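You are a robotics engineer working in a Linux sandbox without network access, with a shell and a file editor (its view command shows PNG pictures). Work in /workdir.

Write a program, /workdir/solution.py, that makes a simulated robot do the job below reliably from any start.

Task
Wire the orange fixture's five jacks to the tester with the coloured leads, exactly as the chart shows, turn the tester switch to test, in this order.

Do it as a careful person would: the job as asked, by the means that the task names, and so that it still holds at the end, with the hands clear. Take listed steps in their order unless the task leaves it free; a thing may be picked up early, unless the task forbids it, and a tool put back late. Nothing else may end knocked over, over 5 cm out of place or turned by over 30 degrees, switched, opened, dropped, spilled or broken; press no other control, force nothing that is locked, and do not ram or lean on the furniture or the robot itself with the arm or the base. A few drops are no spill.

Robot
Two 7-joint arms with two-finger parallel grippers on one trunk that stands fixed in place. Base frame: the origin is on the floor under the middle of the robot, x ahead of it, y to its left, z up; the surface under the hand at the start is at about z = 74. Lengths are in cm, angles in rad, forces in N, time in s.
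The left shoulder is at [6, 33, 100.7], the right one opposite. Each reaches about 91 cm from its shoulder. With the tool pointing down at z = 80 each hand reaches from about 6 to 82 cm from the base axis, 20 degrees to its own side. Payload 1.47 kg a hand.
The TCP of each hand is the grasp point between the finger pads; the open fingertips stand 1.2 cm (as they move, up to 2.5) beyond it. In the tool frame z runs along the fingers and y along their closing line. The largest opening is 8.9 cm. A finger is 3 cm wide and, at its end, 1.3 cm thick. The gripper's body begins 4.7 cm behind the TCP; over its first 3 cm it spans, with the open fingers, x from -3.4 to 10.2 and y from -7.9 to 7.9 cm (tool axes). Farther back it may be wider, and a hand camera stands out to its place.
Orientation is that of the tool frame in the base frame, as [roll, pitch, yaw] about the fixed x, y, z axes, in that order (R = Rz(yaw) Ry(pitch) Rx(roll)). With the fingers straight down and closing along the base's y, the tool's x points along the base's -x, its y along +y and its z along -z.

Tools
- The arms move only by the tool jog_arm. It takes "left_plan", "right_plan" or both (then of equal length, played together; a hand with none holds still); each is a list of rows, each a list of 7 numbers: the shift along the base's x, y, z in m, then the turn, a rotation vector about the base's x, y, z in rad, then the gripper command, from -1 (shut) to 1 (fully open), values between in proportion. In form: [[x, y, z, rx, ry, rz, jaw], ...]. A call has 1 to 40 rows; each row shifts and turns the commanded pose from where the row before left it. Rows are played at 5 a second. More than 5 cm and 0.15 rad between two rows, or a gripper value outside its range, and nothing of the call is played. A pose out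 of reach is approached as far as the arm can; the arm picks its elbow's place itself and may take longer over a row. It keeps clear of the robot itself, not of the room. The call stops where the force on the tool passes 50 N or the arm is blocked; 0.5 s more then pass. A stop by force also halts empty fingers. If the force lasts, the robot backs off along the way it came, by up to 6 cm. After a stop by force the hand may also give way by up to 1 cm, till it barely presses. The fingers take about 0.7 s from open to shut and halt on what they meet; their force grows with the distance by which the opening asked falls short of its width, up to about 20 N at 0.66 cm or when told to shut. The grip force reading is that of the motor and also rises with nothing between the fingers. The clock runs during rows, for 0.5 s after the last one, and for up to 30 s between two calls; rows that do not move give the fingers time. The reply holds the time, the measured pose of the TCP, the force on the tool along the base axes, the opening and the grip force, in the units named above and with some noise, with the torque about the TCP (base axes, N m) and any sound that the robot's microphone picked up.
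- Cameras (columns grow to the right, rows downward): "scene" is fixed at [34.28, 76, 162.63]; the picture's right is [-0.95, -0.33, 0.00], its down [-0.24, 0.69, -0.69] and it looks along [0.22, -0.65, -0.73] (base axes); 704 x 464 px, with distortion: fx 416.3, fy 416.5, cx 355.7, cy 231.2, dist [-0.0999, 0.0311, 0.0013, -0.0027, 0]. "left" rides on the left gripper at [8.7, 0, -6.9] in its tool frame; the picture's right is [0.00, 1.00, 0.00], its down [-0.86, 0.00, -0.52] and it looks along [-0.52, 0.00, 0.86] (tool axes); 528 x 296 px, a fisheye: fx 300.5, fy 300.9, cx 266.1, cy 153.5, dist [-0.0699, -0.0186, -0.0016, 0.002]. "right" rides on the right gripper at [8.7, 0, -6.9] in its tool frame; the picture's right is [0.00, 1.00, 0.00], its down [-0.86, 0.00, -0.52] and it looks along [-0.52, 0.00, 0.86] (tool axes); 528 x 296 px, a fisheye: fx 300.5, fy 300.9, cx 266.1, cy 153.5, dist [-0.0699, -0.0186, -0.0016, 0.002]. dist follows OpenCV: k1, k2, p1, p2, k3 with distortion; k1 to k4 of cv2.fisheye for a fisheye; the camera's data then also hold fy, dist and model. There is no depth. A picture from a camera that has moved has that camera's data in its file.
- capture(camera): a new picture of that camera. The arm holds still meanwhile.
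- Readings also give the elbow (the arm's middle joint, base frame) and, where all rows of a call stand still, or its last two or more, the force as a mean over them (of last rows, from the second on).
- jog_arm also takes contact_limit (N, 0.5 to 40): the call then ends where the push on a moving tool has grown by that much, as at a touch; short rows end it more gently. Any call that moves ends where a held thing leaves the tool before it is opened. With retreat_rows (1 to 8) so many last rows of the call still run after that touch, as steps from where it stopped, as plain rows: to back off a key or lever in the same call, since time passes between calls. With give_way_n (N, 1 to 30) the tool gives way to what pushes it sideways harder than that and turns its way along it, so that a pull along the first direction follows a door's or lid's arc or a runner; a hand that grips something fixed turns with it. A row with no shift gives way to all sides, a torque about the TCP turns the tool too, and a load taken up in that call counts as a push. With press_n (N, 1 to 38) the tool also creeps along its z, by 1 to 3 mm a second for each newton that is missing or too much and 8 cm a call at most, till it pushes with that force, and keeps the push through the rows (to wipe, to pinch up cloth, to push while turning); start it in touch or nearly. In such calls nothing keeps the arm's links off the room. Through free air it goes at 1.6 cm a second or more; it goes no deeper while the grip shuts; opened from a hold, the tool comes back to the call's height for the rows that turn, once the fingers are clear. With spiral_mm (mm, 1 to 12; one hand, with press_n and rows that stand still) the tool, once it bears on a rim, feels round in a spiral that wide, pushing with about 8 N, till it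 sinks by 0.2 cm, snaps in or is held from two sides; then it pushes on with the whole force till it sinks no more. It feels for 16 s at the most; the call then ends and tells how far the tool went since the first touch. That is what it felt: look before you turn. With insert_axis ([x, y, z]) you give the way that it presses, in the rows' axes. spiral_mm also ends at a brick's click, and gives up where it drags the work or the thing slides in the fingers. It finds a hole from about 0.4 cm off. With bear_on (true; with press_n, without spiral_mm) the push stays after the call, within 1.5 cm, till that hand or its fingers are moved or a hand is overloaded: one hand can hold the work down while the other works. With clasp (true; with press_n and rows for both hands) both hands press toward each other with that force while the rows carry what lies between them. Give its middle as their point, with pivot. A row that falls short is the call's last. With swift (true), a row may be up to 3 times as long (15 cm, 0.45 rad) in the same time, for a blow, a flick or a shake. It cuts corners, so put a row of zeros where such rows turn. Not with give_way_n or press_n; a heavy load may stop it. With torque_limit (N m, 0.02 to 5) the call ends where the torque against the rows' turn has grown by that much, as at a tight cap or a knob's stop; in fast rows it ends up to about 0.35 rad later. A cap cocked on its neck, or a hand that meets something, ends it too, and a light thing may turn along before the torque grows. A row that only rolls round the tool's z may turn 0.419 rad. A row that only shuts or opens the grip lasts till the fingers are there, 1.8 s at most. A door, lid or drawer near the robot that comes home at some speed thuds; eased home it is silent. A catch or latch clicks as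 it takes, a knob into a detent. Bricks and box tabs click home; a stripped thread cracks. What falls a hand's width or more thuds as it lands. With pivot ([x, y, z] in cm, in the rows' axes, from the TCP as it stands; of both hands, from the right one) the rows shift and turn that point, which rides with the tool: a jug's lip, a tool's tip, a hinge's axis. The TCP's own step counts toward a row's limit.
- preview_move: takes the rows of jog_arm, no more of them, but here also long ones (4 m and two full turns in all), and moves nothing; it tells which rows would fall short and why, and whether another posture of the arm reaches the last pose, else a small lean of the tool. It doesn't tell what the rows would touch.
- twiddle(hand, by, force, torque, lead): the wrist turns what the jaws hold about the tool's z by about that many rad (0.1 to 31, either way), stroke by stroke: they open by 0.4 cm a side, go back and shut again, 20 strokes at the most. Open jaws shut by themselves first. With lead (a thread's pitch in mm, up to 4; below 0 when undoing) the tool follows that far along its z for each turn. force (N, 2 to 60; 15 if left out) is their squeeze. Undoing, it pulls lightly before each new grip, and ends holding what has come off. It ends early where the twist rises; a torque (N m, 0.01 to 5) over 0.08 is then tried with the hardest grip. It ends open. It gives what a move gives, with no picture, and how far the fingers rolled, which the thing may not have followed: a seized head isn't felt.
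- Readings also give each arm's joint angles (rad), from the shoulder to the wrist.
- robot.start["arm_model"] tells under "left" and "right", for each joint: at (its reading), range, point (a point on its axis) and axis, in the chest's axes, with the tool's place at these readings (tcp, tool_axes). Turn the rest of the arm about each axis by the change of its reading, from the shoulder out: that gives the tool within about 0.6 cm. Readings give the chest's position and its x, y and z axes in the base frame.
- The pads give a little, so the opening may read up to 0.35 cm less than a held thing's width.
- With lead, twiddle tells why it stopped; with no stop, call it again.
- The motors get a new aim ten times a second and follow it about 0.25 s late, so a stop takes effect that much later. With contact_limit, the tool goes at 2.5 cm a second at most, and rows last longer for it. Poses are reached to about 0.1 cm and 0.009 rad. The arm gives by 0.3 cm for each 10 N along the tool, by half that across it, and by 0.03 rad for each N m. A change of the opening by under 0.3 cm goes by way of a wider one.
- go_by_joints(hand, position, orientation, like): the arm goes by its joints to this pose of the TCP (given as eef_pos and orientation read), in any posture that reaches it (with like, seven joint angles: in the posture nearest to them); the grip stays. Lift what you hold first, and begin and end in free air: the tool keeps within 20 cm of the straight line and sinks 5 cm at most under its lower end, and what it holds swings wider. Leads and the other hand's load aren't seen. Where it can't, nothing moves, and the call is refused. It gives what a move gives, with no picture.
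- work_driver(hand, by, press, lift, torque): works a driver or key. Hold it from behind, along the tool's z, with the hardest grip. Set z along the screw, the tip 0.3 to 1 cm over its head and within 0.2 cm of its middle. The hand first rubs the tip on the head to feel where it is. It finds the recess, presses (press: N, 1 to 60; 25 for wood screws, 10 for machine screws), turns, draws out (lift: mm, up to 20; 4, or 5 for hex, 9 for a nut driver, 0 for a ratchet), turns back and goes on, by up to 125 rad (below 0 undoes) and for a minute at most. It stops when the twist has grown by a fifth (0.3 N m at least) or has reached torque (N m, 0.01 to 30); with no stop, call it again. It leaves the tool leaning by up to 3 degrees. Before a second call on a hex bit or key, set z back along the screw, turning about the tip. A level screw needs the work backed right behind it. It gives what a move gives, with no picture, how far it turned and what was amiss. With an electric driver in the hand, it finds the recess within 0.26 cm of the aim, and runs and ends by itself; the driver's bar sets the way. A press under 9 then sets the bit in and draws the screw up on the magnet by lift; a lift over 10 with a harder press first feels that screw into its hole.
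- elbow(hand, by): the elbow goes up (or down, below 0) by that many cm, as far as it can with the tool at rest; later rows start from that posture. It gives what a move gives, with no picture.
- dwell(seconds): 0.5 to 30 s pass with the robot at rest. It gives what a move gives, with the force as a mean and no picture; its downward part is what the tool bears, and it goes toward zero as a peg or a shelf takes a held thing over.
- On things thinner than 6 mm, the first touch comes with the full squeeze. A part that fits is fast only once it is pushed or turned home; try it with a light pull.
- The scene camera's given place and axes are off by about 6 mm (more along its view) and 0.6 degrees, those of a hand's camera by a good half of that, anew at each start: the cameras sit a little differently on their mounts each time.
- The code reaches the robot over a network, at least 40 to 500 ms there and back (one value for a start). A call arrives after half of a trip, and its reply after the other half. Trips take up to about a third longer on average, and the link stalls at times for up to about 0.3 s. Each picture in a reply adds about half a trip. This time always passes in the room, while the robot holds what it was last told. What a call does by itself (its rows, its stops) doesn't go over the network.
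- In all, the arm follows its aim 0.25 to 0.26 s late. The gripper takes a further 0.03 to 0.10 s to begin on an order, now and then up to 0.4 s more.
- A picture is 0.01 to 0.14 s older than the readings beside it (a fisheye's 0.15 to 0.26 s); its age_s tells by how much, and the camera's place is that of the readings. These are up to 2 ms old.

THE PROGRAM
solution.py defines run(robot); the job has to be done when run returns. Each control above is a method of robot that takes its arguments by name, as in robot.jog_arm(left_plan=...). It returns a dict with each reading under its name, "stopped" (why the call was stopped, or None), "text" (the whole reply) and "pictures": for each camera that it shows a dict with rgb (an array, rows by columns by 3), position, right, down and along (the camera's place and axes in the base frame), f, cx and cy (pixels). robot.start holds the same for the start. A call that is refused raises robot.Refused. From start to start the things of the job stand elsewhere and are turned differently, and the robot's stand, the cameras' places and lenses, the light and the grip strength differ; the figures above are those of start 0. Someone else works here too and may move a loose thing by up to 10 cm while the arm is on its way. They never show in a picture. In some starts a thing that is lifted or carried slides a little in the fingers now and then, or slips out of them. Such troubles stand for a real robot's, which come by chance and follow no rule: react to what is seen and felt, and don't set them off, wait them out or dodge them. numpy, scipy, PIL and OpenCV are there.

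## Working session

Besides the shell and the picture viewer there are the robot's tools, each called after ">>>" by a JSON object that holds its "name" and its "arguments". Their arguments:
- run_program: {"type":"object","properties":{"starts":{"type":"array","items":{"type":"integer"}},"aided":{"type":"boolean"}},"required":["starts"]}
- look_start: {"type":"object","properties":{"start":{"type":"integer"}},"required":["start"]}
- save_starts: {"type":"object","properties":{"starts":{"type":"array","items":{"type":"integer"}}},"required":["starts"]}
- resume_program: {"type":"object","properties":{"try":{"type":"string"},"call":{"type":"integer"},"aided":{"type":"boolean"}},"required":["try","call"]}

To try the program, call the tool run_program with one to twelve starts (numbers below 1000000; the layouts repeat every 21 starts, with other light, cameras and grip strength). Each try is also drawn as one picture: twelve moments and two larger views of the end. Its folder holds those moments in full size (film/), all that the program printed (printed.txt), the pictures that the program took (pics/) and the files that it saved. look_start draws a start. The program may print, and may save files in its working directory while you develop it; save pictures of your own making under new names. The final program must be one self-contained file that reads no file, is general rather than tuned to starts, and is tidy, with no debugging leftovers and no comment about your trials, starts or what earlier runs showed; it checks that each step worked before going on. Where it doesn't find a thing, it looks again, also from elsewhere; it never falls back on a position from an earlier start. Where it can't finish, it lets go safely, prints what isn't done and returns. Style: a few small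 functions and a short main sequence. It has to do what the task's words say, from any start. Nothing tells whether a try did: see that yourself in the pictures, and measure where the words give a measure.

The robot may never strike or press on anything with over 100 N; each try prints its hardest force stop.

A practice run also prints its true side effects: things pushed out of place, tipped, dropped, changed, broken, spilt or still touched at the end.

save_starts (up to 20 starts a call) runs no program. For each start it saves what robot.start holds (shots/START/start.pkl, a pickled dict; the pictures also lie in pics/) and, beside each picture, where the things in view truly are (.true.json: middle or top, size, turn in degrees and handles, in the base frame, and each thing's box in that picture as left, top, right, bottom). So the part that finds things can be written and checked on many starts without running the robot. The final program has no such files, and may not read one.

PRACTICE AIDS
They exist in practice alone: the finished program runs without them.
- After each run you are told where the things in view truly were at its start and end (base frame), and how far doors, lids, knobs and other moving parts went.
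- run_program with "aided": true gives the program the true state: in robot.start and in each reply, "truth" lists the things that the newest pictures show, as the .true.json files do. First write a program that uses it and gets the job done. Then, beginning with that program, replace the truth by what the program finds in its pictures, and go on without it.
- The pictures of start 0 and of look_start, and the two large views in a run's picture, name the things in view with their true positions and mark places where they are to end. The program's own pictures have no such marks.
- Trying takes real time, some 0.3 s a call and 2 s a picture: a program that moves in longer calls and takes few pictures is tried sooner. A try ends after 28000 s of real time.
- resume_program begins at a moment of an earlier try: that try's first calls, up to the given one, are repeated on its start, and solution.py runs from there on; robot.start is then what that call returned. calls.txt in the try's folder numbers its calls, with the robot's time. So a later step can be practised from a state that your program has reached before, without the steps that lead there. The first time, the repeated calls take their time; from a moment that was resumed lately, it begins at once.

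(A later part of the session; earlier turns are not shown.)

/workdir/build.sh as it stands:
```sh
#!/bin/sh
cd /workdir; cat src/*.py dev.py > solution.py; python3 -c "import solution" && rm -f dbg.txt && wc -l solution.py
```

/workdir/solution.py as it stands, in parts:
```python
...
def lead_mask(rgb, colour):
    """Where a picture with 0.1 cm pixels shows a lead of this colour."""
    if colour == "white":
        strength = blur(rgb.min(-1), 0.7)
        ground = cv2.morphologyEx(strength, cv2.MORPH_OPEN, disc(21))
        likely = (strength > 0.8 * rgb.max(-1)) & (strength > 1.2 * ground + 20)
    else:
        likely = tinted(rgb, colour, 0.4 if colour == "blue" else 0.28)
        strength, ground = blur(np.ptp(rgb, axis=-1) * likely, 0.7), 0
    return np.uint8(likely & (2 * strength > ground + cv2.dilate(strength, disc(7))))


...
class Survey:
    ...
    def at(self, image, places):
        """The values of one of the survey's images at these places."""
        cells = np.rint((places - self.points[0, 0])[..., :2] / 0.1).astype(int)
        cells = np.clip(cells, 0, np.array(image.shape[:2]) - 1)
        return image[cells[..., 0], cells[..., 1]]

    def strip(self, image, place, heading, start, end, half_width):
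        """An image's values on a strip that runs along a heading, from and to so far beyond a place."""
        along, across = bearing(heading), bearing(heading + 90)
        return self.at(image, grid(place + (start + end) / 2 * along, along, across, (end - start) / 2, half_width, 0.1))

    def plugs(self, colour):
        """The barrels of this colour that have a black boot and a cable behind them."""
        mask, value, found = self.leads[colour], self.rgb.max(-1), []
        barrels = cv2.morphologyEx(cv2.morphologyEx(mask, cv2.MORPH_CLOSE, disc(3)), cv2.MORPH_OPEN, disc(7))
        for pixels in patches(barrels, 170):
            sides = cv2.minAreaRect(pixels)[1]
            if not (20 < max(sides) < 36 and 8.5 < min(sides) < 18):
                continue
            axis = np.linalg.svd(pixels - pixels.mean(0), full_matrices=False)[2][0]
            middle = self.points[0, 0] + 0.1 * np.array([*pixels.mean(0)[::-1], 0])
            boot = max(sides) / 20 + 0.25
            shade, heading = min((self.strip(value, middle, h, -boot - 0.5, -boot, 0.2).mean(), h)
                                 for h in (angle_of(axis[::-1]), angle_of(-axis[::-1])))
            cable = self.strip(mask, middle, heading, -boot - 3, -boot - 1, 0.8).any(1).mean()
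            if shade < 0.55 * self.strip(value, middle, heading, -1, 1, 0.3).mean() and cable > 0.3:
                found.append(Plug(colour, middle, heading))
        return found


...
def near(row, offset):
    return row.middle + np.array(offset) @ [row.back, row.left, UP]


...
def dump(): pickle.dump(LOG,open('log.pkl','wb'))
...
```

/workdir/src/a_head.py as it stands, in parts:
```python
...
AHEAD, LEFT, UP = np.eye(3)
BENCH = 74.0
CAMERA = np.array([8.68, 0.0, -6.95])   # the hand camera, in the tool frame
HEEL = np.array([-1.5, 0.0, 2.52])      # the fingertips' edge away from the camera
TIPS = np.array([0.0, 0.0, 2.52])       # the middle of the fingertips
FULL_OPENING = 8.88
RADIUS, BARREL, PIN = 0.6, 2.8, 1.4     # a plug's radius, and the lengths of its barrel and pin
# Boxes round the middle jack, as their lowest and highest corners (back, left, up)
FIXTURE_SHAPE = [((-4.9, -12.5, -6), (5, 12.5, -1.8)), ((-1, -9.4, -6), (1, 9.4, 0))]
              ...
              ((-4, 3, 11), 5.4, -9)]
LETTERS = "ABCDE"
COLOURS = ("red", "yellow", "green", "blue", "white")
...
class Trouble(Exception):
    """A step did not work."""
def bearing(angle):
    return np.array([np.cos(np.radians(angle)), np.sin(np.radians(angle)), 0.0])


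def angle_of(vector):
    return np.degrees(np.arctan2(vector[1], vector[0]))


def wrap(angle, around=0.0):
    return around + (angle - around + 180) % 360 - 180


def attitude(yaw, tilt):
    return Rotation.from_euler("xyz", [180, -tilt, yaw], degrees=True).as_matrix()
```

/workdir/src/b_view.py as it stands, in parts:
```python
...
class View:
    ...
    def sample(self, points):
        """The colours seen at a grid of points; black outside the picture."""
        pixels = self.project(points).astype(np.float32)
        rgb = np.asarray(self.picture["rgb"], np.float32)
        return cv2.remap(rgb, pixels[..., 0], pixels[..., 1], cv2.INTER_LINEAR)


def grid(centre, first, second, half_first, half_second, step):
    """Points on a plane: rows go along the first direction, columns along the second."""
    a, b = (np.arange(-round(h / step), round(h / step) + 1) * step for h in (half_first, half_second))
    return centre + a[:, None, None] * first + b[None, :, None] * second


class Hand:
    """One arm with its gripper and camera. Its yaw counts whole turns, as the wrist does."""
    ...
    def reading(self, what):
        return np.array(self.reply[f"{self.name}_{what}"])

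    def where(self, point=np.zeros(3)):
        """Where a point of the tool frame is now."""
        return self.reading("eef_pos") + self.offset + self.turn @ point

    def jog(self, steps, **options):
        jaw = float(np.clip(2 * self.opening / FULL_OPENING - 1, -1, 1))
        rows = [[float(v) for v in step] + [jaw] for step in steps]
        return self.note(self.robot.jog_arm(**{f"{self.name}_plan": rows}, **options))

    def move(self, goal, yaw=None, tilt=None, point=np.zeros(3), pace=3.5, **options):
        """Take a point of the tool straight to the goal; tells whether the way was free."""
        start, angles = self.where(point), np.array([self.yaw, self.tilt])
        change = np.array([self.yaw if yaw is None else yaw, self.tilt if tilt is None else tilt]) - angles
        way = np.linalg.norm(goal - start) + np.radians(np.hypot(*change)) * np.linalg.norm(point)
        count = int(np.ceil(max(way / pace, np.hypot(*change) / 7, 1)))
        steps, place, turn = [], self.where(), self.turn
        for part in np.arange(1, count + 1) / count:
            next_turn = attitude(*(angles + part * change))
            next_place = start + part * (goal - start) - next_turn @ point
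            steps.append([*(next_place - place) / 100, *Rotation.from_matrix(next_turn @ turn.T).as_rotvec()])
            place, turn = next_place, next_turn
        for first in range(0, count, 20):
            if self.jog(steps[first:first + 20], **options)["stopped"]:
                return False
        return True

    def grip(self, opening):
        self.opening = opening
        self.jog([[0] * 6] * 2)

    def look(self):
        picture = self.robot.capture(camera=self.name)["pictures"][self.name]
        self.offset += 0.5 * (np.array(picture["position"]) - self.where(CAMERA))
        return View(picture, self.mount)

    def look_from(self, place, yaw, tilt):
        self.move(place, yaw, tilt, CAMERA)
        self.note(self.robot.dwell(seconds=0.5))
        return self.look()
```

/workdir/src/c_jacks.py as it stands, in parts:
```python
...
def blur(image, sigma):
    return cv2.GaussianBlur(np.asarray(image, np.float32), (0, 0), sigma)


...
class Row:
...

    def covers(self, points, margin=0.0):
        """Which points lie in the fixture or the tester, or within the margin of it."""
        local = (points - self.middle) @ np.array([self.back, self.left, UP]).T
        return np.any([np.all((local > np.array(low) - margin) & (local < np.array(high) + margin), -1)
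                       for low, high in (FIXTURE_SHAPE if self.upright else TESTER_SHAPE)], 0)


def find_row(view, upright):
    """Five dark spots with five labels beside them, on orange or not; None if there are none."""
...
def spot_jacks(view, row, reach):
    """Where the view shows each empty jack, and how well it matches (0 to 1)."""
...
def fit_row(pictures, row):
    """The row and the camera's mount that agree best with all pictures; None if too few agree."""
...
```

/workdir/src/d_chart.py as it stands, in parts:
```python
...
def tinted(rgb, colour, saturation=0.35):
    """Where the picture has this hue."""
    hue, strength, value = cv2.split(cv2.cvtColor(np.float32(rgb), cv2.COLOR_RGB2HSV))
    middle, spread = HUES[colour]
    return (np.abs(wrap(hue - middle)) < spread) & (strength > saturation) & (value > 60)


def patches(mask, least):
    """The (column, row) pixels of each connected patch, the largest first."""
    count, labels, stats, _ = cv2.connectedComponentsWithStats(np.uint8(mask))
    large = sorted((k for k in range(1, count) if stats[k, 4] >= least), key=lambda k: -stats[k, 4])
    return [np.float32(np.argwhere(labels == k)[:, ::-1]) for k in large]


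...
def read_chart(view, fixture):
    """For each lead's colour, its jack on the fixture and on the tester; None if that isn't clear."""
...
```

View /workdir/v/a.png

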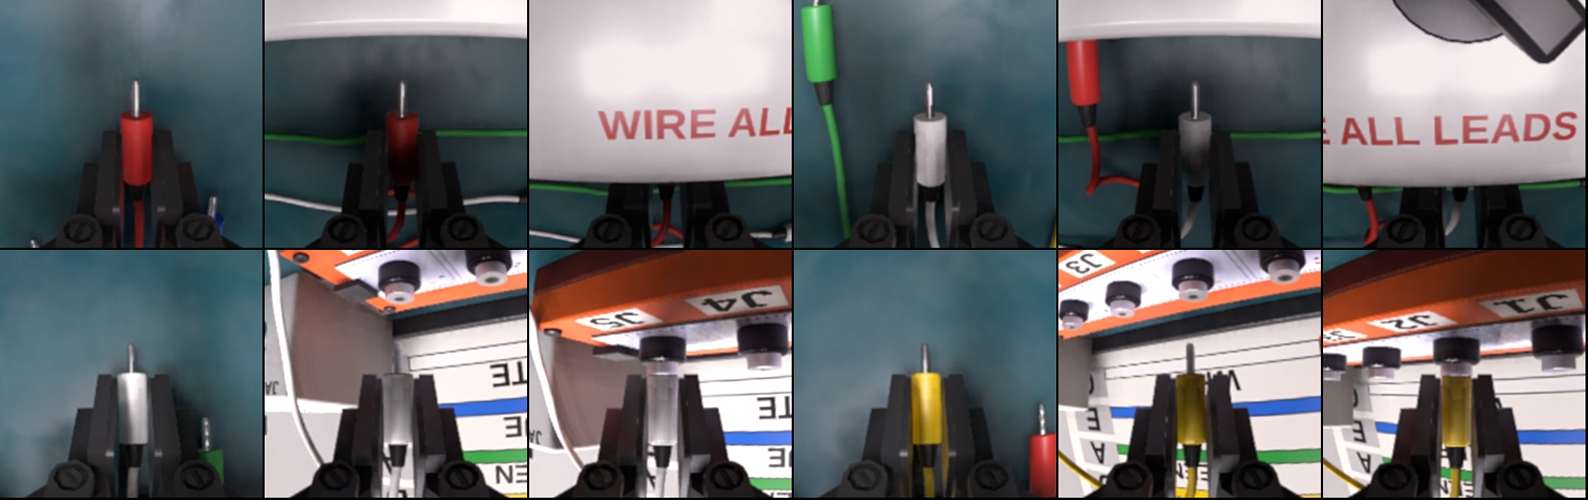

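View /workdir/runs/013_start6/film/11_344s.png

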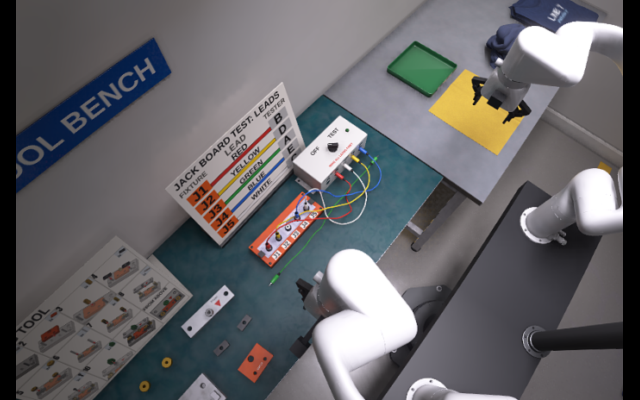

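```bash
cd /workdir && python3 - <<'E'
import re
p='src/a_head.py'; s=open(p).read()
a=s.index('# Boxes round'); b=s.index('LETTERS =')
s=s[:a]+'''# Boxes, as their lowest and highest corners: round the middle jack (back, left, up), and in the tool frame
FIXTURE_SHAPE = [((-4.2, -12.5, -6), (5.2, 12.5, -2.2)), ((-1, -12.2, -6), (1, 12.2, 0))]
TESTER_SHAPE = [((0, -11.8, -6), (12, 11.8, 4.7))]
HAND_SHAPE = [((-1.5, -2.3, 1.3), (1.5, 2.3, 2.52)), ((-1.5, -2.7, -1), (1.5, 2.7, 1.3)), ((-2, -5.2, -4.7), (2, 5.2, -1)),
              ((-3.6, -5.3, -9), (10.2, 5.3, -4.7))]
'''+s[b:]
open(p,'w').write(s)
p='src/b_view.py'; s=open(p).read()
s=s.replace('''        """Take a point of the tool straight to the goal; tells whether the way was free."""''','''        """Take a point of the tool straight to the goal, or with a contact limit as far as the way is free."""''')
s=s.replace('''            if self.jog(steps[first:first + 20], **options)["stopped"]:
                return False
        return True
''','''            stopped = self.jog(steps[first:first + 20], **options)["stopped"]
            if stopped and "contact_limit" not in options:
                raise Trouble(f"the {self.name} hand {stopped}")
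            if stopped:
                return False
        return True
''')
s=s.replace('''    def look(self):
        picture''','''    def holds_plug(self):
        return 1.05 < self.reading("width") < 1.36

    def rise(self, height):
        """Take the fingertips straight up to this height over the bench."""
        tips = self.where(TIPS)
        if tips[2] < BENCH + height - 0.5:
            self.move(np.array([*tips[:2], BENCH + height]), point=TIPS)

    def look(self):
        self.note(self.robot.dwell(seconds=0.5))
        picture''')
s=s.replace('''        self.move(place, yaw, tilt, CAMERA)
        self.note(self.robot.dwell(seconds=0.5))
        return self.look()''','''        """Take the camera to this place and look, with the fingers open to be out of the way."""
        self.rise(13)
        self.opening = FULL_OPENING
        self.move(place, yaw, tilt, CAMERA)
        return self.look()''')
open(p,'w').write(s)
p='src/c_jacks.py'; s=open(p).read()
s=s.replace('''    def covers(self''','''    def near(self, offset):
        """The place so far back, left and up from the middle jack."""
        return self.middle + np.array(offset) @ [self.back, self.left, UP]

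    def covers(self''')
open(p,'w').write(s)
E
cat > src/e_plugs.py <<'E'


# ---------------------------------------------------------------- finding the plugs

def disc(size):
    return cv2.getStructuringElement(cv2.MORPH_ELLIPSE, (size, size))


def lead_mask(rgb, colour):
    """Where a picture with 0.1 cm pixels shows a lead of this colour."""
    if colour == "white":
        strength = blur(rgb.min(-1), 0.7)
        ground = cv2.morphologyEx(strength, cv2.MORPH_OPEN, disc(21))
        likely = (strength > 0.8 * rgb.max(-1)) & (strength > 1.2 * ground + 20)
    else:
        likely = tinted(rgb, colour, 0.4 if colour == "blue" else 0.28)
        strength, ground = blur(np.ptp(rgb, axis=-1) * likely, 0.7), 0
    return np.uint8(likely & (2 * strength > ground + cv2.dilate(strength, disc(7))))


class Plug:
    """A loose plug: the middle of its barrel, the bearing of its pin, and the survey that shows it."""

    def __init__(self, colour, middle, heading, survey):
        self.colour, self.middle, self.heading, self.survey = colour, middle, heading, survey

    def along(self, distance, height):
        """The place on its line so far toward the pin, at this height over the bench."""
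        return self.middle + distance * bearing(self.heading) + (height - RADIUS) * UP


class Survey:
    """What a view shows of the bench round a place: the leads, their barrels, and all that takes up room."""

    def __init__(self, view, rows, centre, half_depth, half_width):
        self.view = view
        self.points = grid(np.array([*centre[:2], BENCH + RADIUS]), AHEAD, LEFT, half_depth, half_width, 0.1)
        self.rgb = view.sample(self.points)
        self.leads = {colour: lead_mask(self.rgb, colour) for colour in COLOURS}
        sight = (view.position - self.points) / (view.position[2] - BENCH)
        built = np.any([row.covers(self.points + h * sight) for row in rows for h in (0, 1.2, 3, 7.5)], 0)
        self.leads["white"][built] = 0
        self.barrels = {colour: cv2.morphologyEx(cv2.morphologyEx(mask, cv2.MORPH_CLOSE, disc(3)), cv2.MORPH_OPEN, disc(7))
                        for colour, mask in self.leads.items()}
        self.thick = np.any(list(self.barrels.values()), 0)
        ground = np.float32(cv2.medianBlur(np.uint8(self.rgb), 61))
        odd = np.abs(blur(self.rgb, 0.8) - ground).max(-1) > 15 + 0.35 * ground.mean(-1)
        self.taken = (odd & ~built) | np.any(list(self.leads.values()), 0)

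    def at(self, image, places):
        """The values of one of the survey's images at these places."""
        cells = np.rint((places - self.points[0, 0])[..., :2] / 0.1).astype(int)
        cells = np.clip(cells, 0, np.array(image.shape[:2]) - 1)
        return image[cells[..., 0], cells[..., 1]]

    def strip(self, image, place, heading, start, end, half_width):
        """An image's values on a strip that runs along a heading, from and to so far beyond a place."""
        along, across = bearing(heading), bearing(heading + 90)
        return self.at(image, grid(place + (start + end) / 2 * along, along, across, (end - start) / 2, half_width, 0.1))

    def plugs(self, colour):
        """The barrels of this colour that have a black boot and a cable behind them."""
        value, found = self.rgb.max(-1), []
        for pixels in patches(self.barrels[colour], 170):
            sides = cv2.minAreaRect(pixels)[1]
            if not (20 < max(sides) < 36 and 8.5 < min(sides) < 18):
                continue
            axis = np.linalg.svd(pixels - pixels.mean(0), full_matrices=False)[2][0]
            middle = self.points[0, 0] + 0.1 * np.array([*pixels.mean(0)[::-1], 0])
            boot = max(sides) / 20 + 0.25
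            shade, heading = min((self.strip(value, middle, h, -boot - 0.5, -boot, 0.2).mean(), h)
                                 for h in (angle_of(axis[::-1]), angle_of(-axis[::-1])))
            cable = self.strip(self.leads[colour], middle, heading, -boot - 3, -boot - 1, 0.8).any(1).mean()
            if shade < 0.55 * self.strip(value, middle, heading, -1, 1, 0.3).mean() and cable > 0.3:
                found.append(Plug(colour, middle, heading, self))
        return found


def plug_gap(view, jack, outward, colour):
    """How far the plug of this colour stands out from being home in the jack; None if it isn't seen there."""
    across = np.cross(outward, view.position - jack)
    across /= np.linalg.norm(across)
    step, first = 0.05, 1.0
    strip = grid(jack + 0.38 * np.cross(across, outward) + (first + 2) * outward, outward, across, 2, 0.2, step)
    rgb = view.sample(strip).mean(1, keepdims=True)
    value = rgb.max(-1)[:, 0]
    coloured = (rgb.min(-1) > 0.7 * rgb.max(-1) if colour == "white" else tinted(rgb, colour, 0.25))[:, 0]
    drop, edge = max((value[k - 5:k].mean() - value[k + 1:k + 6].mean(), k) for k in range(26, 70))
    barrel = slice(edge - 24, edge - 4)
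    if coloured[barrel].mean() > 0.7 and value[edge + 4:edge + 11].mean() < 0.55 * np.median(value[barrel]):
        return first + step * edge - BARREL
    return None
E
cat > src/f_handle.py <<'E'


# ---------------------------------------------------------------- handling the plugs

NARROW = 2.0    # the opening with which the fingers go down round a plug
HAND_POINTS = np.concatenate([np.stack(np.meshgrid(*np.linspace(low, high, 7).T), -1).reshape(-1, 3)
                              for low, high in HAND_SHAPE])


class Station:
    """A hand with the row of jacks that it serves, and the way it holds a plug for them."""

    def __init__(self, hand, row, rows, jacks):
        self.hand, self.row, self.rows = hand, row, rows
        self.name = "fixture" if row.upright else "tester"
        self.side = 1 if row.upright else -1                                # its plugs lie to the left or right
        self.tilt, self.setback = (45, 0.85) if row.upright else (15, 1.9)  # of the heel, behind the barrel's middle
        self.plugging = (row.yaw + 150, self.tilt - 90) if row.upright else (row.yaw, self.tilt)
        self.outward = row.yaw + 90 * self.side                             # the heading of a well laid plug
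        # The jack nearest to the other row comes first, so that no cable hangs over the next one.
        self.jacks = {colour: jacks[colour] for colour in sorted(jacks, key=lambda c: -self.side * jacks[c])}
        self.gaps = dict.fromkeys(self.jacks)                               # None while a jack is empty

    def yaw_for(self, heading):
        return wrap(heading, -30 * self.side)

    def strikes(self, place, yaw, tilt, point=HEEL):
        """Whether the narrowly opened hand would meet the fixture or the tester."""
        points = place + (HAND_POINTS - point) @ attitude(yaw, tilt).T
        return any(row.covers(points, 0.15).any() for row in self.rows)

    def walled_in(self, plug, shift=0.0):
        return self.strikes(plug.along(-self.setback, 0.08) - shift * self.row.back, plug.heading, self.tilt)

    def crowding(self, plug):
        """How much lies where the tilted fingers would come down beside the plug (cm2)."""
        slope, heel = np.tan(np.radians(self.tilt)), plug.along(-self.setback, 0)
        return sum(under_fingers(plug, image, heel, -height * slope - 0.2, min(height / slope, 3))
                   for image, height in ((plug.survey.taken, 0.5), (plug.survey.thick, 1.3)))

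    def survey(self, place, yaw, half_depth=18, half_width=22):
        return Survey(self.hand.look_from(place, yaw, 31), self.rows, place, half_depth, half_width)


def under_fingers(plug, image, place, start, end):
    sides = [place + side * (NARROW / 2 + 0.7) * bearing(plug.heading + 90) for side in (-1, 1)]
    return sum(plug.survey.strip(image, side, plug.heading, start, end, 0.7).sum() for side in sides) / 100


def take(hand, plug, place, yaw, tilt, point, leeway):
    """Come down round the barrel and shut the fingers on it."""
    hand.opening = NARROW
    hand.move(place + 9 * UP, yaw, tilt, point)
    if hand.move(place + 2.2 * UP, yaw, tilt, point, contact_limit=5):
        hand.move(place, yaw, tilt, point, pace=0.5, contact_limit=4)
    miss = hand.where(point) - place
    if miss[2] > leeway or np.hypot(*miss[:2]) > 0.5:
        raise Trouble(f"the fingers did not get down beside the {plug.colour} plug")
    hand.grip(0)
    if not hand.holds_plug():
        hand.grip(NARROW)
        raise Trouble(f"the {plug.colour} plug did not come between the fingers")


def lay_down(hand, place, yaw, tilt, point):
    hand.move(place + 4 * UP, yaw, tilt, point, pace=2.5)
    hand.move(place + 0.15 * UP, yaw, tilt, point, pace=0.5, contact_limit=3)
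    hand.grip(NARROW)
    hand.rise(5)


def let_go(hand):
    """Open the fingers on a seated plug and draw them off it."""
    hand.grip(2.6)
    hand.move(hand.where() - 6 * hand.turn[:, 2])


def push_home(station, tip, jack):
    """Push till the plug goes no farther; gives how deep the hand took the pin."""
    hand, inward = station.hand, station.row.inward
    short = np.clip(PIN - (hand.where(tip) - jack) @ inward, 0, PIN)
    hand.jog([[*(0.0006 * inward), 0, 0, 0]] * int((short + 0.7) / 0.06), contact_limit=15)
    return (hand.where(tip) - jack) @ inward


def plug_in(station, plug):
    """Pick the plug up, carry it to its jack, feel for the hole and push it home."""
    hand, row = station.hand, station.row
    jack, (yaw, tilt) = row.jacks[station.jacks[plug.colour]], station.plugging
    lying = plug.along(-station.setback, 0.08), station.yaw_for(plug.heading), station.tilt, HEEL
    take(hand, plug, *lying, 0.25)
    tip = (plug.along(BARREL / 2 + PIN, RADIUS) - hand.where()) @ hand.turn * [1, 0, 1]
    held = hand.look()
    hand.move(hand.where(tip) + 2.5 * UP, point=tip)
    hand.move(hand.where(tip) + 7 * UP - 3 * bearing(plug.heading), point=tip)
    hand.move(jack - 4 * row.inward + (0 if row.upright else 4) * UP, yaw, tilt, tip, pace=2.5)
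    hand.move(jack - 2 * row.inward, yaw, tilt, tip, contact_limit=8)
    held = hand.look()
    hand.move(jack - 0.4 * row.inward, yaw, tilt, tip, contact_limit=5)
    if not hand.holds_plug():
        raise Trouble(f"the {plug.colour} plug slipped out of the fingers")
    hand.jog([[0] * 6] * 5, press_n=13, spiral_mm=5, insert_axis=row.inward.tolist())
    if (hand.where(tip) - jack) @ row.inward > 0.4:
        push_home(station, tip, jack)
        held = hand.look()
        station.gaps[plug.colour] = 0.0
        let_go(hand)
    else:
        hand.move(hand.where(tip) - 4 * row.inward, point=tip)
        hand.rise(10)
        lay_down(hand, *lying)
        raise Trouble(f"the {plug.colour} plug did not find its jack")


def press_again(station, colour):
    """Take hold of a plug that stands out of its jack, and push it home."""
    hand, row = station.hand, station.row
    jack, (yaw, tilt) = row.jacks[station.jacks[colour]], station.plugging
    axis = attitude(0, station.tilt).T @ AHEAD
    tip = HEEL + (station.setback + BARREL / 2 + PIN) * axis + attitude(0, station.tilt).T @ UP * (RADIUS - 0.08)
    place = jack + (PIN - station.gaps[colour]) * row.inward
    hand.opening = 2.4
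    hand.move(place - 9 * attitude(yaw, tilt)[:, 2], yaw, tilt, tip)
    if hand.move(place, yaw, tilt, tip, pace=0.5, contact_limit=5):
        hand.grip(0)
        push_home(station, tip, jack)
    let_go(hand)


def free_place(station, plug):
    """The nearest place before the row with room for the plug and the fingers, not much farther out."""
    survey = station.survey(station.row.near((-19, 7 * station.side, 33)), station.row.yaw)
    load = cv2.blur(np.float32(survey.taken), (71, 59))
    places = grid(station.row.near((-14.5, 6 * station.side, 0)), AHEAD, LEFT, 7, 10, 0.5).reshape(-1, 3)
    places[:, 2] = plug.middle[2]
    ways = places - plug.middle
    costs = 300 * survey.at(load, places) + np.linalg.norm(ways, axis=1) + np.maximum(station.side * ways[:, 1], 0)
    return places[np.argmin(costs)]


def shift(station, plug):
    """Pinch the top of a barrel, over the cables beside it, and lay it down where there is room."""
    hand, turn = station.hand, wrap(station.outward - plug.heading)
    goal = Plug(plug.colour, free_place(station, plug), station.outward, None)
    grasps = [(under_fingers(plug, plug.survey.taken + 8.0 * plug.survey.thick, plug.along(offset, 0), -1.6, 1.6)
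               + abs(offset) + flip / 90, offset, yaw)
              for offset in (0, -0.7, 0.7, -1.4, 1.4) for flip in (0, 180) for yaw in [station.yaw_for(plug.heading + flip)]
              if abs(station.yaw_for(yaw + turn) - yaw - turn) < 1
              and not station.strikes(plug.along(offset, 0.4), yaw, 0, TIPS)]
    if not grasps:
        return hook(station, plug.colour, plug)
    _, offset, yaw = min(grasps)
    take(hand, plug, plug.along(offset, 0.4), yaw, 0, TIPS, 0.6)
    hand.rise(4.5)
    lay_down(hand, goal.along(offset, 0.3), yaw + turn, 0, TIPS)


def hook(station, colour, plug):
    """Set the shut fingers down behind a lead, as near to its plug as they can, and draw it toward the robot."""
    hand, row, tilt = station.hand, station.row, 30
    survey = station.survey(row.near((-13, 0, 28)), row.yaw, 16, 26)
    lead = survey.points[survey.leads[colour] & (cv2.blur(np.float32(survey.leads[colour]), (21, 21)) > 0.08) > 0]
    if len(lead) == 0:
        raise Trouble(f"the {colour} lead is not to be seen")
    end = plug.middle if plug else lead[np.argmax(station.side * lead[:, 1])]
    heels = np.unique(np.round(np.concatenate([lead + d * row.back for d in (0.5, 1.2)]) / 0.25), axis=0) * 0.25
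    heels[:, 2] = BENCH
    heels = [h for h in heels if not survey.strip(survey.leads[colour], h, row.yaw, -0.25, 1.5, 1.4).any()]
    heels.sort(key=lambda h: np.linalg.norm(h - end) + 10 * survey.strip(survey.taken, h, row.yaw, -0.2, 1, 1.4).mean())
    heel = next((h for h in heels if not station.strikes(h, row.yaw, tilt)), None)
    if heel is None:
        raise Trouble(f"there is no room behind the {colour} lead")
    need = next((d for d in np.arange(0, 6, 0.25) if not station.walled_in(plug, d)), 6) if plug else 3
    goal = heel - min(1.2 + need + 0.5 * max(np.linalg.norm(heel - end) - 2, 0), 12) * row.back
    hand.opening = 0
    hand.move(heel + 11 * UP - 3 * row.back, row.yaw, tilt, HEEL)
    hand.move(heel + 2 * UP, row.yaw, tilt, HEEL, contact_limit=5)
    hand.move(heel - 0.3 * UP, row.yaw, tilt, HEEL, pace=0.3, contact_limit=2)
    hand.move(goal + (hand.where(HEEL)[2] - BENCH) * UP, row.yaw, tilt, HEEL, pace=0.4, press_n=3, insert_axis=[0, 0, -1])
    hand.move(hand.where() + 0.4 * row.back + 2 * UP)
E
cat > src/h_main.py <<'E'


# ---------------------------------------------------------------- the job

# Places for the camera (back, left, up from the middle jack), each with the hand's yaw and tilt
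MEASURING_VIEWS = {
    True: [((-15, 0, 20), -180, -10), ((-6, -7, 27), -90, 15), ((-1, 0, 20), 0, 20), ((-6, -2, 27), 90, 35), ((-8, 5, 15), 150, 0)],
    False: [((-17, 0, 14), 180, -20), ((-12, 8, 20), 140, 0), ((-14, 0, 23), 90, 30), ((-13, 0, 23), -90, 30), ((-12, -6, 20), -90, 10)]}
CHECKING_VIEWS = {
    True: [((-17, 9, 22), 150, -10), ((-20, -3, 22), 150, -10), ((-12, 18, 22), 120, -10)],
    False: [((-12, 0, 22), 0, 45), ((-12, -9, 22), 0, 45), ((-12, 9, 22), 0, 45)]}
SEATED = 0.25   # the largest gap with which a plug counts as home


def park(hand, side):
    hand.rise(14)
    hand.move(np.array([40, 36 * side, BENCH + 29]), tilt=10)


def sight_row(hand, upright):
    side = 1 if upright else -1
    for x, y in ((36, 4 + 18 * side), (42, 4 + 30 * side), (42, 4 + 8 * side), (30, 4 + 22 * side)):
        row = find_row(hand.look_from(np.array([x, y, BENCH + 38]), -180 * side, -10), upright)
        if row:
            return row
    raise Trouble(f"the {'fixture' if upright else 'tester'} is not to be seen")


def measure_row(hand, row):
    pictures = [hand.look_from(row.near(offset), row.yaw + yaw, tilt).picture
                for offset, yaw, tilt in MEASURING_VIEWS[row.upright]]
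    row, hand.mount = fit_row(pictures, row)
    return row


def check_jacks(station):
    """Look at the row till each jack is seen empty or plugged; gives the colours that are not home."""
    row, unclear = station.row, set(station.jacks)
    for offset, yaw, tilt in CHECKING_VIEWS[row.upright]:
        view = station.hand.look_from(row.near(offset), row.yaw + yaw, tilt)
        empty = spot_jacks(view, row, 0.2)[1] > 0.7
        for colour in list(unclear):
            index = station.jacks[colour]
            gap = plug_gap(view, row.jacks[index], -row.inward, colour)
            if gap is not None or empty[index]:
                station.gaps[colour] = gap
                unclear.remove(colour)
        if all(station.gaps[colour] is None for colour in unclear):
            break
    return [colour for colour, gap in station.gaps.items() if gap is None or gap > SEATED]


def loose_plug(station, survey, colour):
    """The plug of this colour that lies on the station's side of the bench, if the survey shows it."""
    between = np.mean([row.middle[1] for row in station.rows])
    plugs = [plug for plug in survey.plugs(colour) if station.side * (plug.middle[1] - between) > -3]
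    return max(plugs, key=lambda plug: station.side * plug.middle[1], default=None)


def find_plugs(station, colours):
    row, side, plugs = station.row, station.side, {}
    for offset, yaw in (((-14, 13 if row.upright else -6, 34), 90 * side), ((-15, 6 * side, 30), 0), ((-25, 10 * side, 30), 0)):
        survey = station.survey(row.near(offset), row.yaw + yaw)
        plugs = {colour: plugs.get(colour) or loose_plug(station, survey, colour) for colour in colours}
        if all(plugs.values()):
            break
    return plugs


def next_step(station, todo):
    """Plug in the next lead, or else make room for that."""
    plugs = find_plugs(station, todo[:1] if station.row.upright and len(todo) < 5 else todo)
    for colour, plug in plugs.items():
        if plug and station.walled_in(plug):
            return hook(station, colour, plug)
    turn = todo[:1] if station.row.upright else todo
    seen = [plugs[colour] for colour in turn if plugs[colour]]
    if not seen:
        return hook(station, turn[0], None)
    plug = next((plug for plug in seen if station.crowding(plug) < 0.2), seen[0])
    survey = station.survey(plug.middle + 25 * UP, station.outward + np.clip(wrap(plug.heading - station.outward), -60, 60), 9, 9)
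    plug = loose_plug(station, survey, plug.colour)
    if plug is None:
        raise Trouble("a plug is no longer where it was")
    if station.walled_in(plug):
        hook(station, plug.colour, plug)
    elif station.crowding(plug) > 0.25 or abs(wrap(plug.heading - station.outward)) > 110:
        shift(station, plug)
    else:
        plug_in(station, plug)


def wire(station):
    for _ in range(18):
        todo = check_jacks(station)
        if not todo:
            return
        try:
            standing = [colour for colour in todo if station.gaps[colour] is not None]
            if standing:
                press_again(station, standing[0])
            else:
                next_step(station, todo)
        except Trouble as trouble:
            print(trouble)
    raise Trouble(f"not plugged into the {station.name}: {', '.join(todo)}")


def run(robot):
    left, right = Hand(robot, "left", -180), Hand(robot, "right", 180)
    try:
        tester = sight_row(right, False)
        park(right, -1)
        fixture = sight_row(left, True)
        chart = read_chart(left.look_from(fixture.near((-26, 0, 34)), -180, -38), fixture)
        fixture = measure_row(left, fixture)
        park(left, 1)
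        tester = measure_row(right, tester)
        stations = [Station(hand, row, [fixture, tester], {colour: ends[end] for colour, ends in chart.items()})
                    for hand, row, end in ((right, tester, 1), (left, fixture, 0))]
        for station in stations + stations[:1]:
            wire(station)
            park(station.hand, station.side)
    except Trouble as trouble:
        print("Not done:", trouble)
E
cat > dev.py <<'E'


# ---- development only
import pickle, sys, functools
np.set_printoptions(precision=2, suppress=True, linewidth=170)
LOG=[]; CALLS=[0]; STACK=[]
DBG=open('dbg.txt','w',buffering=1)
def dbg(*a): print(*a,file=DBG)
_note=Hand.note
def note(s,r):
    _note(s,r); h=s.name; STACK[:]=[r]
    dbg('   .',h[0],r['time'],s.reading('eef_pos'),'y%.0f t%.0f'%(s.yaw,s.tilt),'F',s.reading('wrist_force'),'w',r[h+'_width'],'q',s.reading('joint angles'),(r['stopped'] or '')[:260])
    extra=[l for l in r['text'].split('\n') if any(k in l.lower() for k in ('heard','sound','thud','click','short','reach'))]
    if extra: dbg('   !',' | '.join(extra)[:200])
    return r
Hand.note=note
_look=Hand.look
def look(s):
    v=_look(s); f=sys._getframe(1); names=[]
    while f and len(names)<5: names.append(f.f_code.co_name); f=f.f_back
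    tag=[n for n in names if n not in('look_from','survey','<listcomp>','wrapped','<genexpr>')][0]
    pic=dict(v.picture); pic['rgb']=np.asarray(pic['rgb'],np.uint8)
    LOG.append(dict(tag=tag,hand=s.name,picture=pic,mount=s.mount.copy(),pos=s.where(),turn=s.turn,time=s.reply['time'],truth=s.reply.get('truth')))
    dbg('   #',len(LOG)-1,tag); return v
Hand.look=look
def brief(a):
    if isinstance(a,Plug): return '%s@%s,%d'%(a.colour,a.middle[:2].round(1).tolist(),a.heading)
    if isinstance(a,Station): return a.name
    if isinstance(a,Hand): return a.name
    if isinstance(a,Row): return 'row %s %.2f'%(a.middle,a.yaw)
    if isinstance(a,dict): return ' '.join(brief(v) if isinstance(v,Plug) else '%s:%s'%(k,brief(v)) for k,v in a.items())
    if isinstance(a,(float,np.floating)): return '%.2f'%a
    return str(a)
def traced(name):
    f=globals()[name]
    def wrapped(*a,**k):
        t=STACK[0]['time'] if STACK else 0
        if name in('hook','shift','plug_in','press_again','turn_switch'):
            p=[x for x in a if isinstance(x,Plug)]
            dbg(t,name.upper(),*map(brief,a),'crowd %.2f'%a[0].crowding(p[0]) if p else '')
            LOG.append(dict(tag='act',name=name,time=t,args=[brief(x) for x in a]))
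        try: r=f(*a,**k)
        except Trouble as e: dbg(STACK[0]['time'],'TROUBLE',name,str(e)[:200]); raise
        if name=='check_jacks': dbg(t,name,a[0].name,brief(a[0].gaps))
        elif r is not None: dbg(t,name,'->',brief(r))
        if name=='measure_row': LOG.append(dict(tag='row',upright=r.upright,middle=r.middle,yaw=r.yaw,pitch=r.pitch))
        return r
    globals()[name]=wrapped
for n in ('hook','shift','plug_in','press_again','push_home','check_jacks','find_plugs','free_place','measure_row','read_chart','next_step','turn_switch','find_pointer'):
    if n in globals(): traced(n)
_run=run
def run(robot):
    try: _run(robot)
    finally: pickle.dump(LOG,open('log.pkl','wb'))
E
./build.sh
```

```text
773 solution.py
```

>>> {"name": "run_program", "arguments": {"starts": [6,14]}}

```text
start 6: the program ran to its end; ended at 652 s after 442 calls; force stops 0; side effects: none; picture: runs/017_start6/film.png
truly, at the start (base frame, cm): red test lead middle [52.3, 5.5, 74.2]; red plug middle [52.3, 31.4, 74.6], turned -177.0 degrees; red plug middle [52.3, -20.4, 74.6], turned -1.0 degrees; yellow test lead middle [49.7, 19.0, 74.2]; yellow plug middle [48.6, 44.9, 74.6], turned -177.0 degrees; yellow plug middle [50.7, -6.9, 74.6], turned -1.0 degrees; green test lead middle [61.0, 9.2, 74.2]; green plug middle [60.1, 35.1, 74.6], turned 2.0 degrees; green plug middle [61.9, -16.7, 74.6], turned -178.0 degrees; blue test lead middle [47.8, 10.7, 74.2]; blue plug middle [46.7, 36.6, 74.6], turned 2.0 degrees; blue plug middle [48.9, -15.2, 74.6], turned 2.0 degrees; white test lead middle [57.2, 13.5, 74.2]; white plug middle [56.9, 39.4, 74.6], turned 0.0 degrees; white plug middle [57.6, -12.3, 74.6], turned 1.0 degrees; tester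 switch middle [72.8, -7.0, 83.7], turned to 0.0 degrees (shut 0.0, open 90.0)
truly, at the end (base frame, cm): red test lead middle [61.9, 11.3, 79.3]; red plug middle [67.1, 29.4, 79.5], turned 142.0 degrees; red plug middle [66.4, -2.8, 77.8], turned 65.0 degrees; yellow test lead middle [60.4, 6.6, 79.2]; yellow plug middle [67.1, 25.2, 79.4], turned -40.0 degrees; yellow plug middle [66.4, -11.2, 77.8], turned 92.0 degrees; green test lead middle [63.8, 9.3, 79.5]; green plug middle [67.1, 21.0, 79.4], turned 94.0 degrees; green plug middle [66.4, 1.4, 77.8], turned 86.0 degrees; blue test lead middle [59.9, 0.9, 78.1]; blue plug middle [67.1, 16.8, 79.4], turned -1.0 degrees; blue plug middle [66.4, -15.4, 77.8], turned 106.0 degrees; white test lead middle [60.1, 4.7, 77.5]; white plug middle [67.1, 12.6, 79.4], turned -19.0 degrees; white plug middle [66.4, -7.0, 77.8], turned 136.0 degrees; tester switch middle [72.8, -7.0, 83.7], turned to 0.0 degrees (shut 0.0, open 90.0)
truly, parts that move: tester switch turns from 0 (shut) to 90 (open) degrees: 0 at the start, 0 to 0 on the way, 0 at the end
a plug is no longer where it was
the left hand stopped in row 2 (left hand): the held thing left the tool; the commanded pose is now the measured one

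start 14: the program ran to its end; ended at 817 s after 518 calls; force stops 0; side effects: blue lead a is still touched; picture: runs/017_start14/film.png
truly, at the start (base frame, cm): red test lead middle [60.8, 16.7, 74.2]; red plug middle [56.3, 42.1, 74.6], turned -167.0 degrees; red plug middle [65.8, -8.7, 74.6], turned -167.0 degrees; yellow test lead middle [49.8, 19.2, 74.2]; yellow plug middle [49.0, 45.0, 74.6], turned -179.0 degrees; yellow plug middle [48.2, -6.2, 74.6], turned -14.0 degrees; green test lead middle [62.7, 6.4, 74.3]; green plug middle [60.5, 32.1, 74.6], turned -170.0 degrees; green plug middle [65.3, -19.3, 74.6], turned 5.0 degrees; blue test lead middle [47.5, 4.3, 74.3]; blue plug middle [52.2, 29.1, 74.6], turned -34.0 degrees; blue plug middle [46.8, -21.4, 74.6], turned 177.0 degrees; white test lead middle [52.4, 3.5, 74.2]; white plug middle [54.6, 29.3, 74.6], turned -5.0 degrees; white plug middle [50.1, -22.3, 74.6], turned -42.0 degrees; tester switch middle [72.8, -7.0, 83.7], turned to 0.0 degrees (shut 0.0, open 90.0)
truly, at the end (base frame, cm): red test lead middle [56.6, 15.8, 75.0]; red plug middle [56.6, 40.8, 74.6], turned 6.0 degrees; red plug middle [66.4, -2.8, 77.8], turned 94.0 degrees; yellow test lead middle [53.5, 8.0, 75.2]; yellow plug middle [48.8, 33.1, 74.6], turned 3.0 degrees; yellow plug middle [66.4, -11.2, 77.8], turned -92.0 degrees; green test lead middle [55.4, 8.7, 75.0]; green plug middle [58.4, 31.2, 74.7], turned 172.0 degrees; green plug middle [66.4, 1.4, 77.8], turned 92.0 degrees; blue test lead middle [55.4, 3.1, 75.3]; blue plug middle [52.1, 28.2, 74.6], turned 10.0 degrees; blue plug middle [66.4, -15.4, 77.8], turned -92.0 degrees; white test lead middle [54.5, 4.7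, 74.8]; white plug middle [54.2, 28.8, 74.6], turned -1.0 degrees; white plug middle [66.4, -7.0, 77.8], turned 102.0 degrees; tester switch middle [72.8, -7.0, 83.7], turned to 0.0 degrees (shut 0.0, open 90.0)
truly, parts that move: tester switch turns from 0 (shut) to 90 (open) degrees: 0 at the start, 0 to 0 on the way, 0 at the end
the fingers did not get down beside the white plug
the fingers did not get down beside the white plug
the fingers did not get down beside the white plug
the fingers did not get down beside the white plug
the fingers did not get down beside the white plug
the fingers did not get down beside the white plug
the fingers did not get down beside the white plug
the fingers did not get down beside the white plug
the fingers did not get down beside the white plug
the fingers did not get down beside the white plug
the fingers did not get down beside the white plug
the fingers did not get down beside the white plug
the white plug did not come between the fingers
the fingers did not get down beside the white plug
the fingers did not get down beside the white plug
the fingers did not get down beside the white plug
the fingers did not get down beside the white plug
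Not done: not plugged into the fixture: white, blue, green, yellow, red
```

```bash
cd /workdir; cat > tr.sh <<'E'
#!/bin/sh
grep -v '^   [.#]' runs/$1/dbg.txt | grep -v 'next_step' | cut -c1-${2:-170}
E
chmod +x tr.sh; ./tr.sh 017_start6; echo; ./tr.sh 017_start14 | head -60
```

```text
12.6 read_chart -> red:(0, 1) yellow:(1, 3) green:(2, 0) blue:(3, 4) white:(4, 2)
12.6 measure_row -> row [67.1  21.13 78.3 ] -0.01
38.1 measure_row -> row [67.72 -6.96 77.85] 0.02
60.2 check_jacks tester green:None red:None white:None yellow:None blue:None
65.6 find_plugs -> green@[62.2, -16.5],-87 red@[52.5, -20.3],-90 white@[57.8, -12.2],-90 yellow@[50.9, -6.6],-87 blue@[49.0, -15.0],-87
73.3 PLUG_IN tester green@[62.1, -16.5],-88 crowd 0.00
   ! heard: snap
97.2 push_home -> 1.44
103.6 check_jacks tester green:-0.05 red:None white:None yellow:None blue:None
108.4 find_plugs -> red@[52.5, -20.3],-90 white@[57.8, -12.2],-89 yellow@[50.9, -6.7],-86 blue@[49.0, -15.1],-89
116.8 PLUG_IN tester red@[52.4, -20.2],-88 crowd 0.00
   ! heard: snap
140.0 push_home -> 1.45
146.4 check_jacks tester green:-0.05 red:-0.05 white:None yellow:None blue:None
151.7 find_plugs -> white@[57.8, -12.2],-90 yellow@[50.9, -6.7],-86 blue@[49.0, -15.0],-86
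159.8 PLUG_IN tester white@[57.7, -12.2],-86 crowd 0.00
   ! heard: snap
185.0 push_home -> 1.46
191.2 check_jacks tester green:-0.05 red:-0.05 white:0.00 yellow:None blue:None
195.3 find_plugs -> yellow@[50.9, -6.7],-86 blue@[49.0, -15.0],-88
203.1 PLUG_IN tester blue@[49.0, -15.0],-86 crowd 0.00
   ! heard: snap
226.2 push_home -> 1.42
233.2 check_jacks tester green:-0.05 red:-0.05 white:0.00 yellow:None blue:-0.05
238.2 find_plugs -> yellow@[50.9, -6.7],-87
247.0 PLUG_IN tester yellow@[50.9, -6.7],-87 crowd 0.00
   ! heard: snap
270.2 push_home -> 1.42
276.6 check_jacks tester green:-0.10 red:-0.10 white:0.00 yellow:-0.05 blue:-0.05
284.1 check_jacks fixture white:None blue:None green:None yellow:None red:None
287.3 find_plugs -> white@[56.7, 38.1],82 blue@[47.3, 27.6],104 green@[58.8, 35.0],88 yellow@[49.0, 33.4],94 red@[54.2, 31.1],83
291.3 HOOK fixture green green@[58.8, 35.0],88 crowd 0.15
308.2 check_jacks fixture white:None blue:None green:None yellow:None red:None
317.7 find_plugs -> white@[66.9, 52.2],-120 blue@[47.3, 27.6],104 green@[57.0, 35.3],92 yellow@[49.0, 33.4],94 red@[54.2, 31.1],85
   ! left hand out of reach, approached as far as the arm can: row 9 (row 9: the arm is stretched; short by 0.6 cm and 0.017 rad)
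326.5 check_jacks fixture white:None blue:None green:None yellow:None red:None
331.0 find_plugs -> white@[55.5, 38.2],87 blue@[47.3, 27.7],103 green@[57.0, 35.3],94 yellow@[49.0, 33.4],94 red@[54.2, 31.1],83
338.1 SHIFT fixture white@[55.4, 38.0],88 crowd 1.63
338.1 free_place -> [45.6  37.14 74.6 ]
353.4 TROUBLE shift the left hand stopped in row 2 (left hand): the held thing left the tool; the commanded pose is now the measured one
353.4 check_jacks fixture white:None blue:None green:None yellow:None red:None
358.4 find_plugs -> white@[55.4, 38.0],86 blue@[47.3, 27.7],103 green@[56.9, 35.3],90 yellow@[49.0, 33.4],93 red@[54.3, 31.1],84
365.7 SHIFT fixture white@[55.4, 38.0],88 crowd 1.77
365.7 free_place -> [45.6  37.14 74.6 ]
387.4 check_jacks fixture white:None blue:None green:None yellow:None red:None
392.1 find_plugs -> white@[45.8, 37.0],106 blue@[47.2, 27.6],103 green@[56.7, 35.9],94 yellow@[49.0, 33.4],93 red@[52.1, 30.4],70
399.7 PLUG_IN fixture white@[45.9, 36.9],105 crowd 0.00
   ! heard: snap
423.5 push_home -> 1.46
430.4 check_jacks fixture white:0.10 blue:None green:None yellow:None red:None
434.4 find_plugs -> blue@[47.3, 27.5],104
441.7 SHIFT fixture blue@[47.3, 27.6],103 crowd 0.57
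441.7 free_place -> [45.6  19.14 74.6 ]
463.6 check_jacks fixture white:0.10 blue:None green:None yellow:None red:None
468.2 find_plugs -> blue@[44.7, 21.3],114
475.9 PLUG_IN fixture blue@[44.7, 21.4],114 crowd 0.00
   ! heard: snap
497.8 push_home -> 1.40
504.3 check_jacks fixture white:0.10 blue:0.10 green:None yellow:None red:None
508.6 find_plugs -> green@[56.8, 35.9],95
515.6 PLUG_IN fixture green@[56.7, 35.9],94 crowd 0.00
   ! heard: snap
538.3 push_home -> 1.49
544.8 check_jacks fixture white:0.05 blue:0.05 green:0.10 yellow:None red:None
548.8 find_plugs -> yellow@[49.0, 32.9],98
556.2 PLUG_IN fixture yellow@[49.0, 32.9],96 crowd 0.00
   ! heard: snap
578.7 push_home -> 1.42
585.2 check_jacks fixture white:0.10 blue:0.05 green:0.10 yellow:0.10 red:None
591.8 find_plugs -> red@[53.4, 30.2],99
599.0 PLUG_IN fixture red@[53.4, 30.2],98 crowd 0.00
   ! heard: snap
628.3 push_home -> 1.49
635.1 check_jacks fixture white:0.05 blue:0.05 green:0.10 yellow:0.05 red:0.20
644.3 check_jacks tester green:-0.10 red:-0.05 white:0.00 yellow:-0.05 blue:-0.05

12.7 read_chart -> red:(0, 1) yellow:(1, 3) green:(2, 0) blue:(3, 4) white:(4, 2)
12.7 measure_row -> row [67.1  20.92 78.24] -0.05
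38.9 measure_row -> row [67.49 -6.99 77.78] -0.05
61.3 check_jacks tester green:None red:None white:None yellow:None blue:None
66.8 find_plugs -> green@[65.2, -19.2],-84 red@[65.7, -8.5],-78 white@[50.0, -22.3],-95 yellow@[48.2, -5.9],-101 blue@[46.7, -21.4],-94
76.3 HOOK tester green green@[65.2, -19.2],-84 crowd 0.00
96.2 check_jacks tester green:None red:None white:None yellow:None blue:None
99.6 find_plugs -> green@[63.1, -15.5],-44 red@[56.5, -7.5],-52 white@[50.0, -22.3],-95 yellow@[48.2, -5.9],-101 blue@[46.7, -21.4],-93
104.2 HOOK tester green green@[63.1, -15.5],-44 crowd 0.00
123.0 check_jacks tester green:None red:None white:None yellow:None blue:None
126.5 find_plugs -> green@[57.3, -14.0],-23 red@[49.6, -7.9],-61 white@[49.8, -21.9],-83 yellow@[46.0, -6.1],-93 blue@[46.8, -21.4],-90
135.5 PLUG_IN tester green@[57.3, -14.0],-23 crowd 0.00
   ! heard: snap
158.2 push_home -> 1.41
164.4 check_jacks tester green:-0.05 red:None white:None yellow:None blue:None
168.6 find_plugs -> red@[49.6, -8.0],-63 white@[50.0, -21.9],-83 yellow@[46.1, -6.1],-94 blue@[46.8, -21.4],-92
177.3 PLUG_IN tester white@[50.0, -21.7],-84 crowd 0.00
   ! heard: snap
201.7 push_home -> 1.43
208.3 check_jacks tester green:-0.05 red:None white:0.00 yellow:None blue:None
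212.5 find_plugs -> red@[49.6, -8.2],-67 yellow@[46.0, -6.1],-92 blue@[46.6, -21.4],-88
220.3 PLUG_IN tester blue@[46.7, -21.3],-89 crowd 0.00
   ! heard: snap
243.6 push_home -> 1.41
249.6 check_jacks tester green:-0.05 red:None white:0.00 yellow:None blue:-0.05
253.6 find_plugs -> red@[49.6, -8.2],-67 yellow@[46.0, -6.1],-94
262.0 PLUG_IN tester red@[49.6, -8.3],-67 crowd 0.18
   ! heard: snap
290.2 push_home -> 1.45
296.5 check_jacks tester green:-0.05 red:-0.05 white:0.00 yellow:None blue:-0.05
300.6 find_plugs -> yellow@[46.0, -6.2],-94
308.2 PLUG_IN tester yellow@[46.0, -6.2],-94 crowd 0.00
   ! heard: snap
331.9 push_home -> 1.43
337.9 check_jacks tester green:-0.05 red:-0.05 white:0.00 yellow:-0.05 blue:-0.05
346.2 check_jacks fixture white:None blue:None green:None yellow:None red:None
349.4 find_plugs -> white@[54.3, 28.6],84 blue@[52.1, 27.9],100 green@[60.5, 30.4],67 yellow@[48.8, 32.8],92 red@[56.6, 40.6],98
353.5 HOOK fixture green green@[60.5, 30.4],67 crowd 0.00
369.9 check_jacks fixture white:None blue:None green:None yellow:None red:None
378.2 find_plugs -> white@[54.2, 28.5],87 blue@[52.1, 27.9],100 green@[58.3, 30.9],68 yellow@[48.8, 32.8],91 red@[56.6, 40.6],99
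385.5 SHIFT fixture white@[54.2, 28.5],86 crowd 4.10
385.5 free_place -> [45.6  27.44 74.6 ]
398.9 TROUBLE shift the fingers did not get down beside the white plug
398.9 check_jacks fixture white:None blue:None green:None yellow:None red:None
404.1 find_plugs -> white@[54.2, 28.5],86 blue@[52.1, 27.9],100 green@[58.4, 30.9],69 yellow@[48.8, 32.9],92 red@[56.6, 40.7],99
411.4 SHIFT fixture white@[54.2, 28.5],85 crowd 4.06
411.4 free_place -> [45.6  27.44 74.6 ]
424.9 TROUBLE shift the fingers did not get down beside the white plug
424.9 check_jacks fixture white:None blue:None green:None yellow:None red:None
430.1 find_plugs -> white@[54.2, 28.4],86 blue@[52.1, 27.9],98 green@[58.4, 30.9],69 yellow@[48.8, 32.8],94 red@[56.6, 40.6],98
437.5 SHIFT fixture white@[54.2, 28.6],86 crowd 4.03
437.5 free_place -> [45.6  27.44 74.6 ]
450.8 TROUBLE shift the fingers did not get down beside the white plug
450.8 check_jacks fixture white:None blue:None green:None yellow:None red:None
456.0 find_plugs -> white@[54.2, 28.5],86 blue@[52.1, 27.9],99 green@[58.4, 30.9],70 yellow@[48.8, 32.8],94 red@[56.6, 40.6],99
463.4 SHIFT fixture white@[54.2, 28.5],86 crowd 4.09
463.4 free_place -> [45.6  27.44 74.6 ]
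476.9 TROUBLE shift the fingers did not get down beside the white plug
476.9 check_jacks fixture white:None blue:None green:None yellow:None red:None
482.2 find_plugs -> white@[54.2, 28.5],86 blue@[52.1, 27.9],99 green@[58.4, 30.9],68 yellow@[48.7, 32.8],91 red@[56.6, 40.6],98
```

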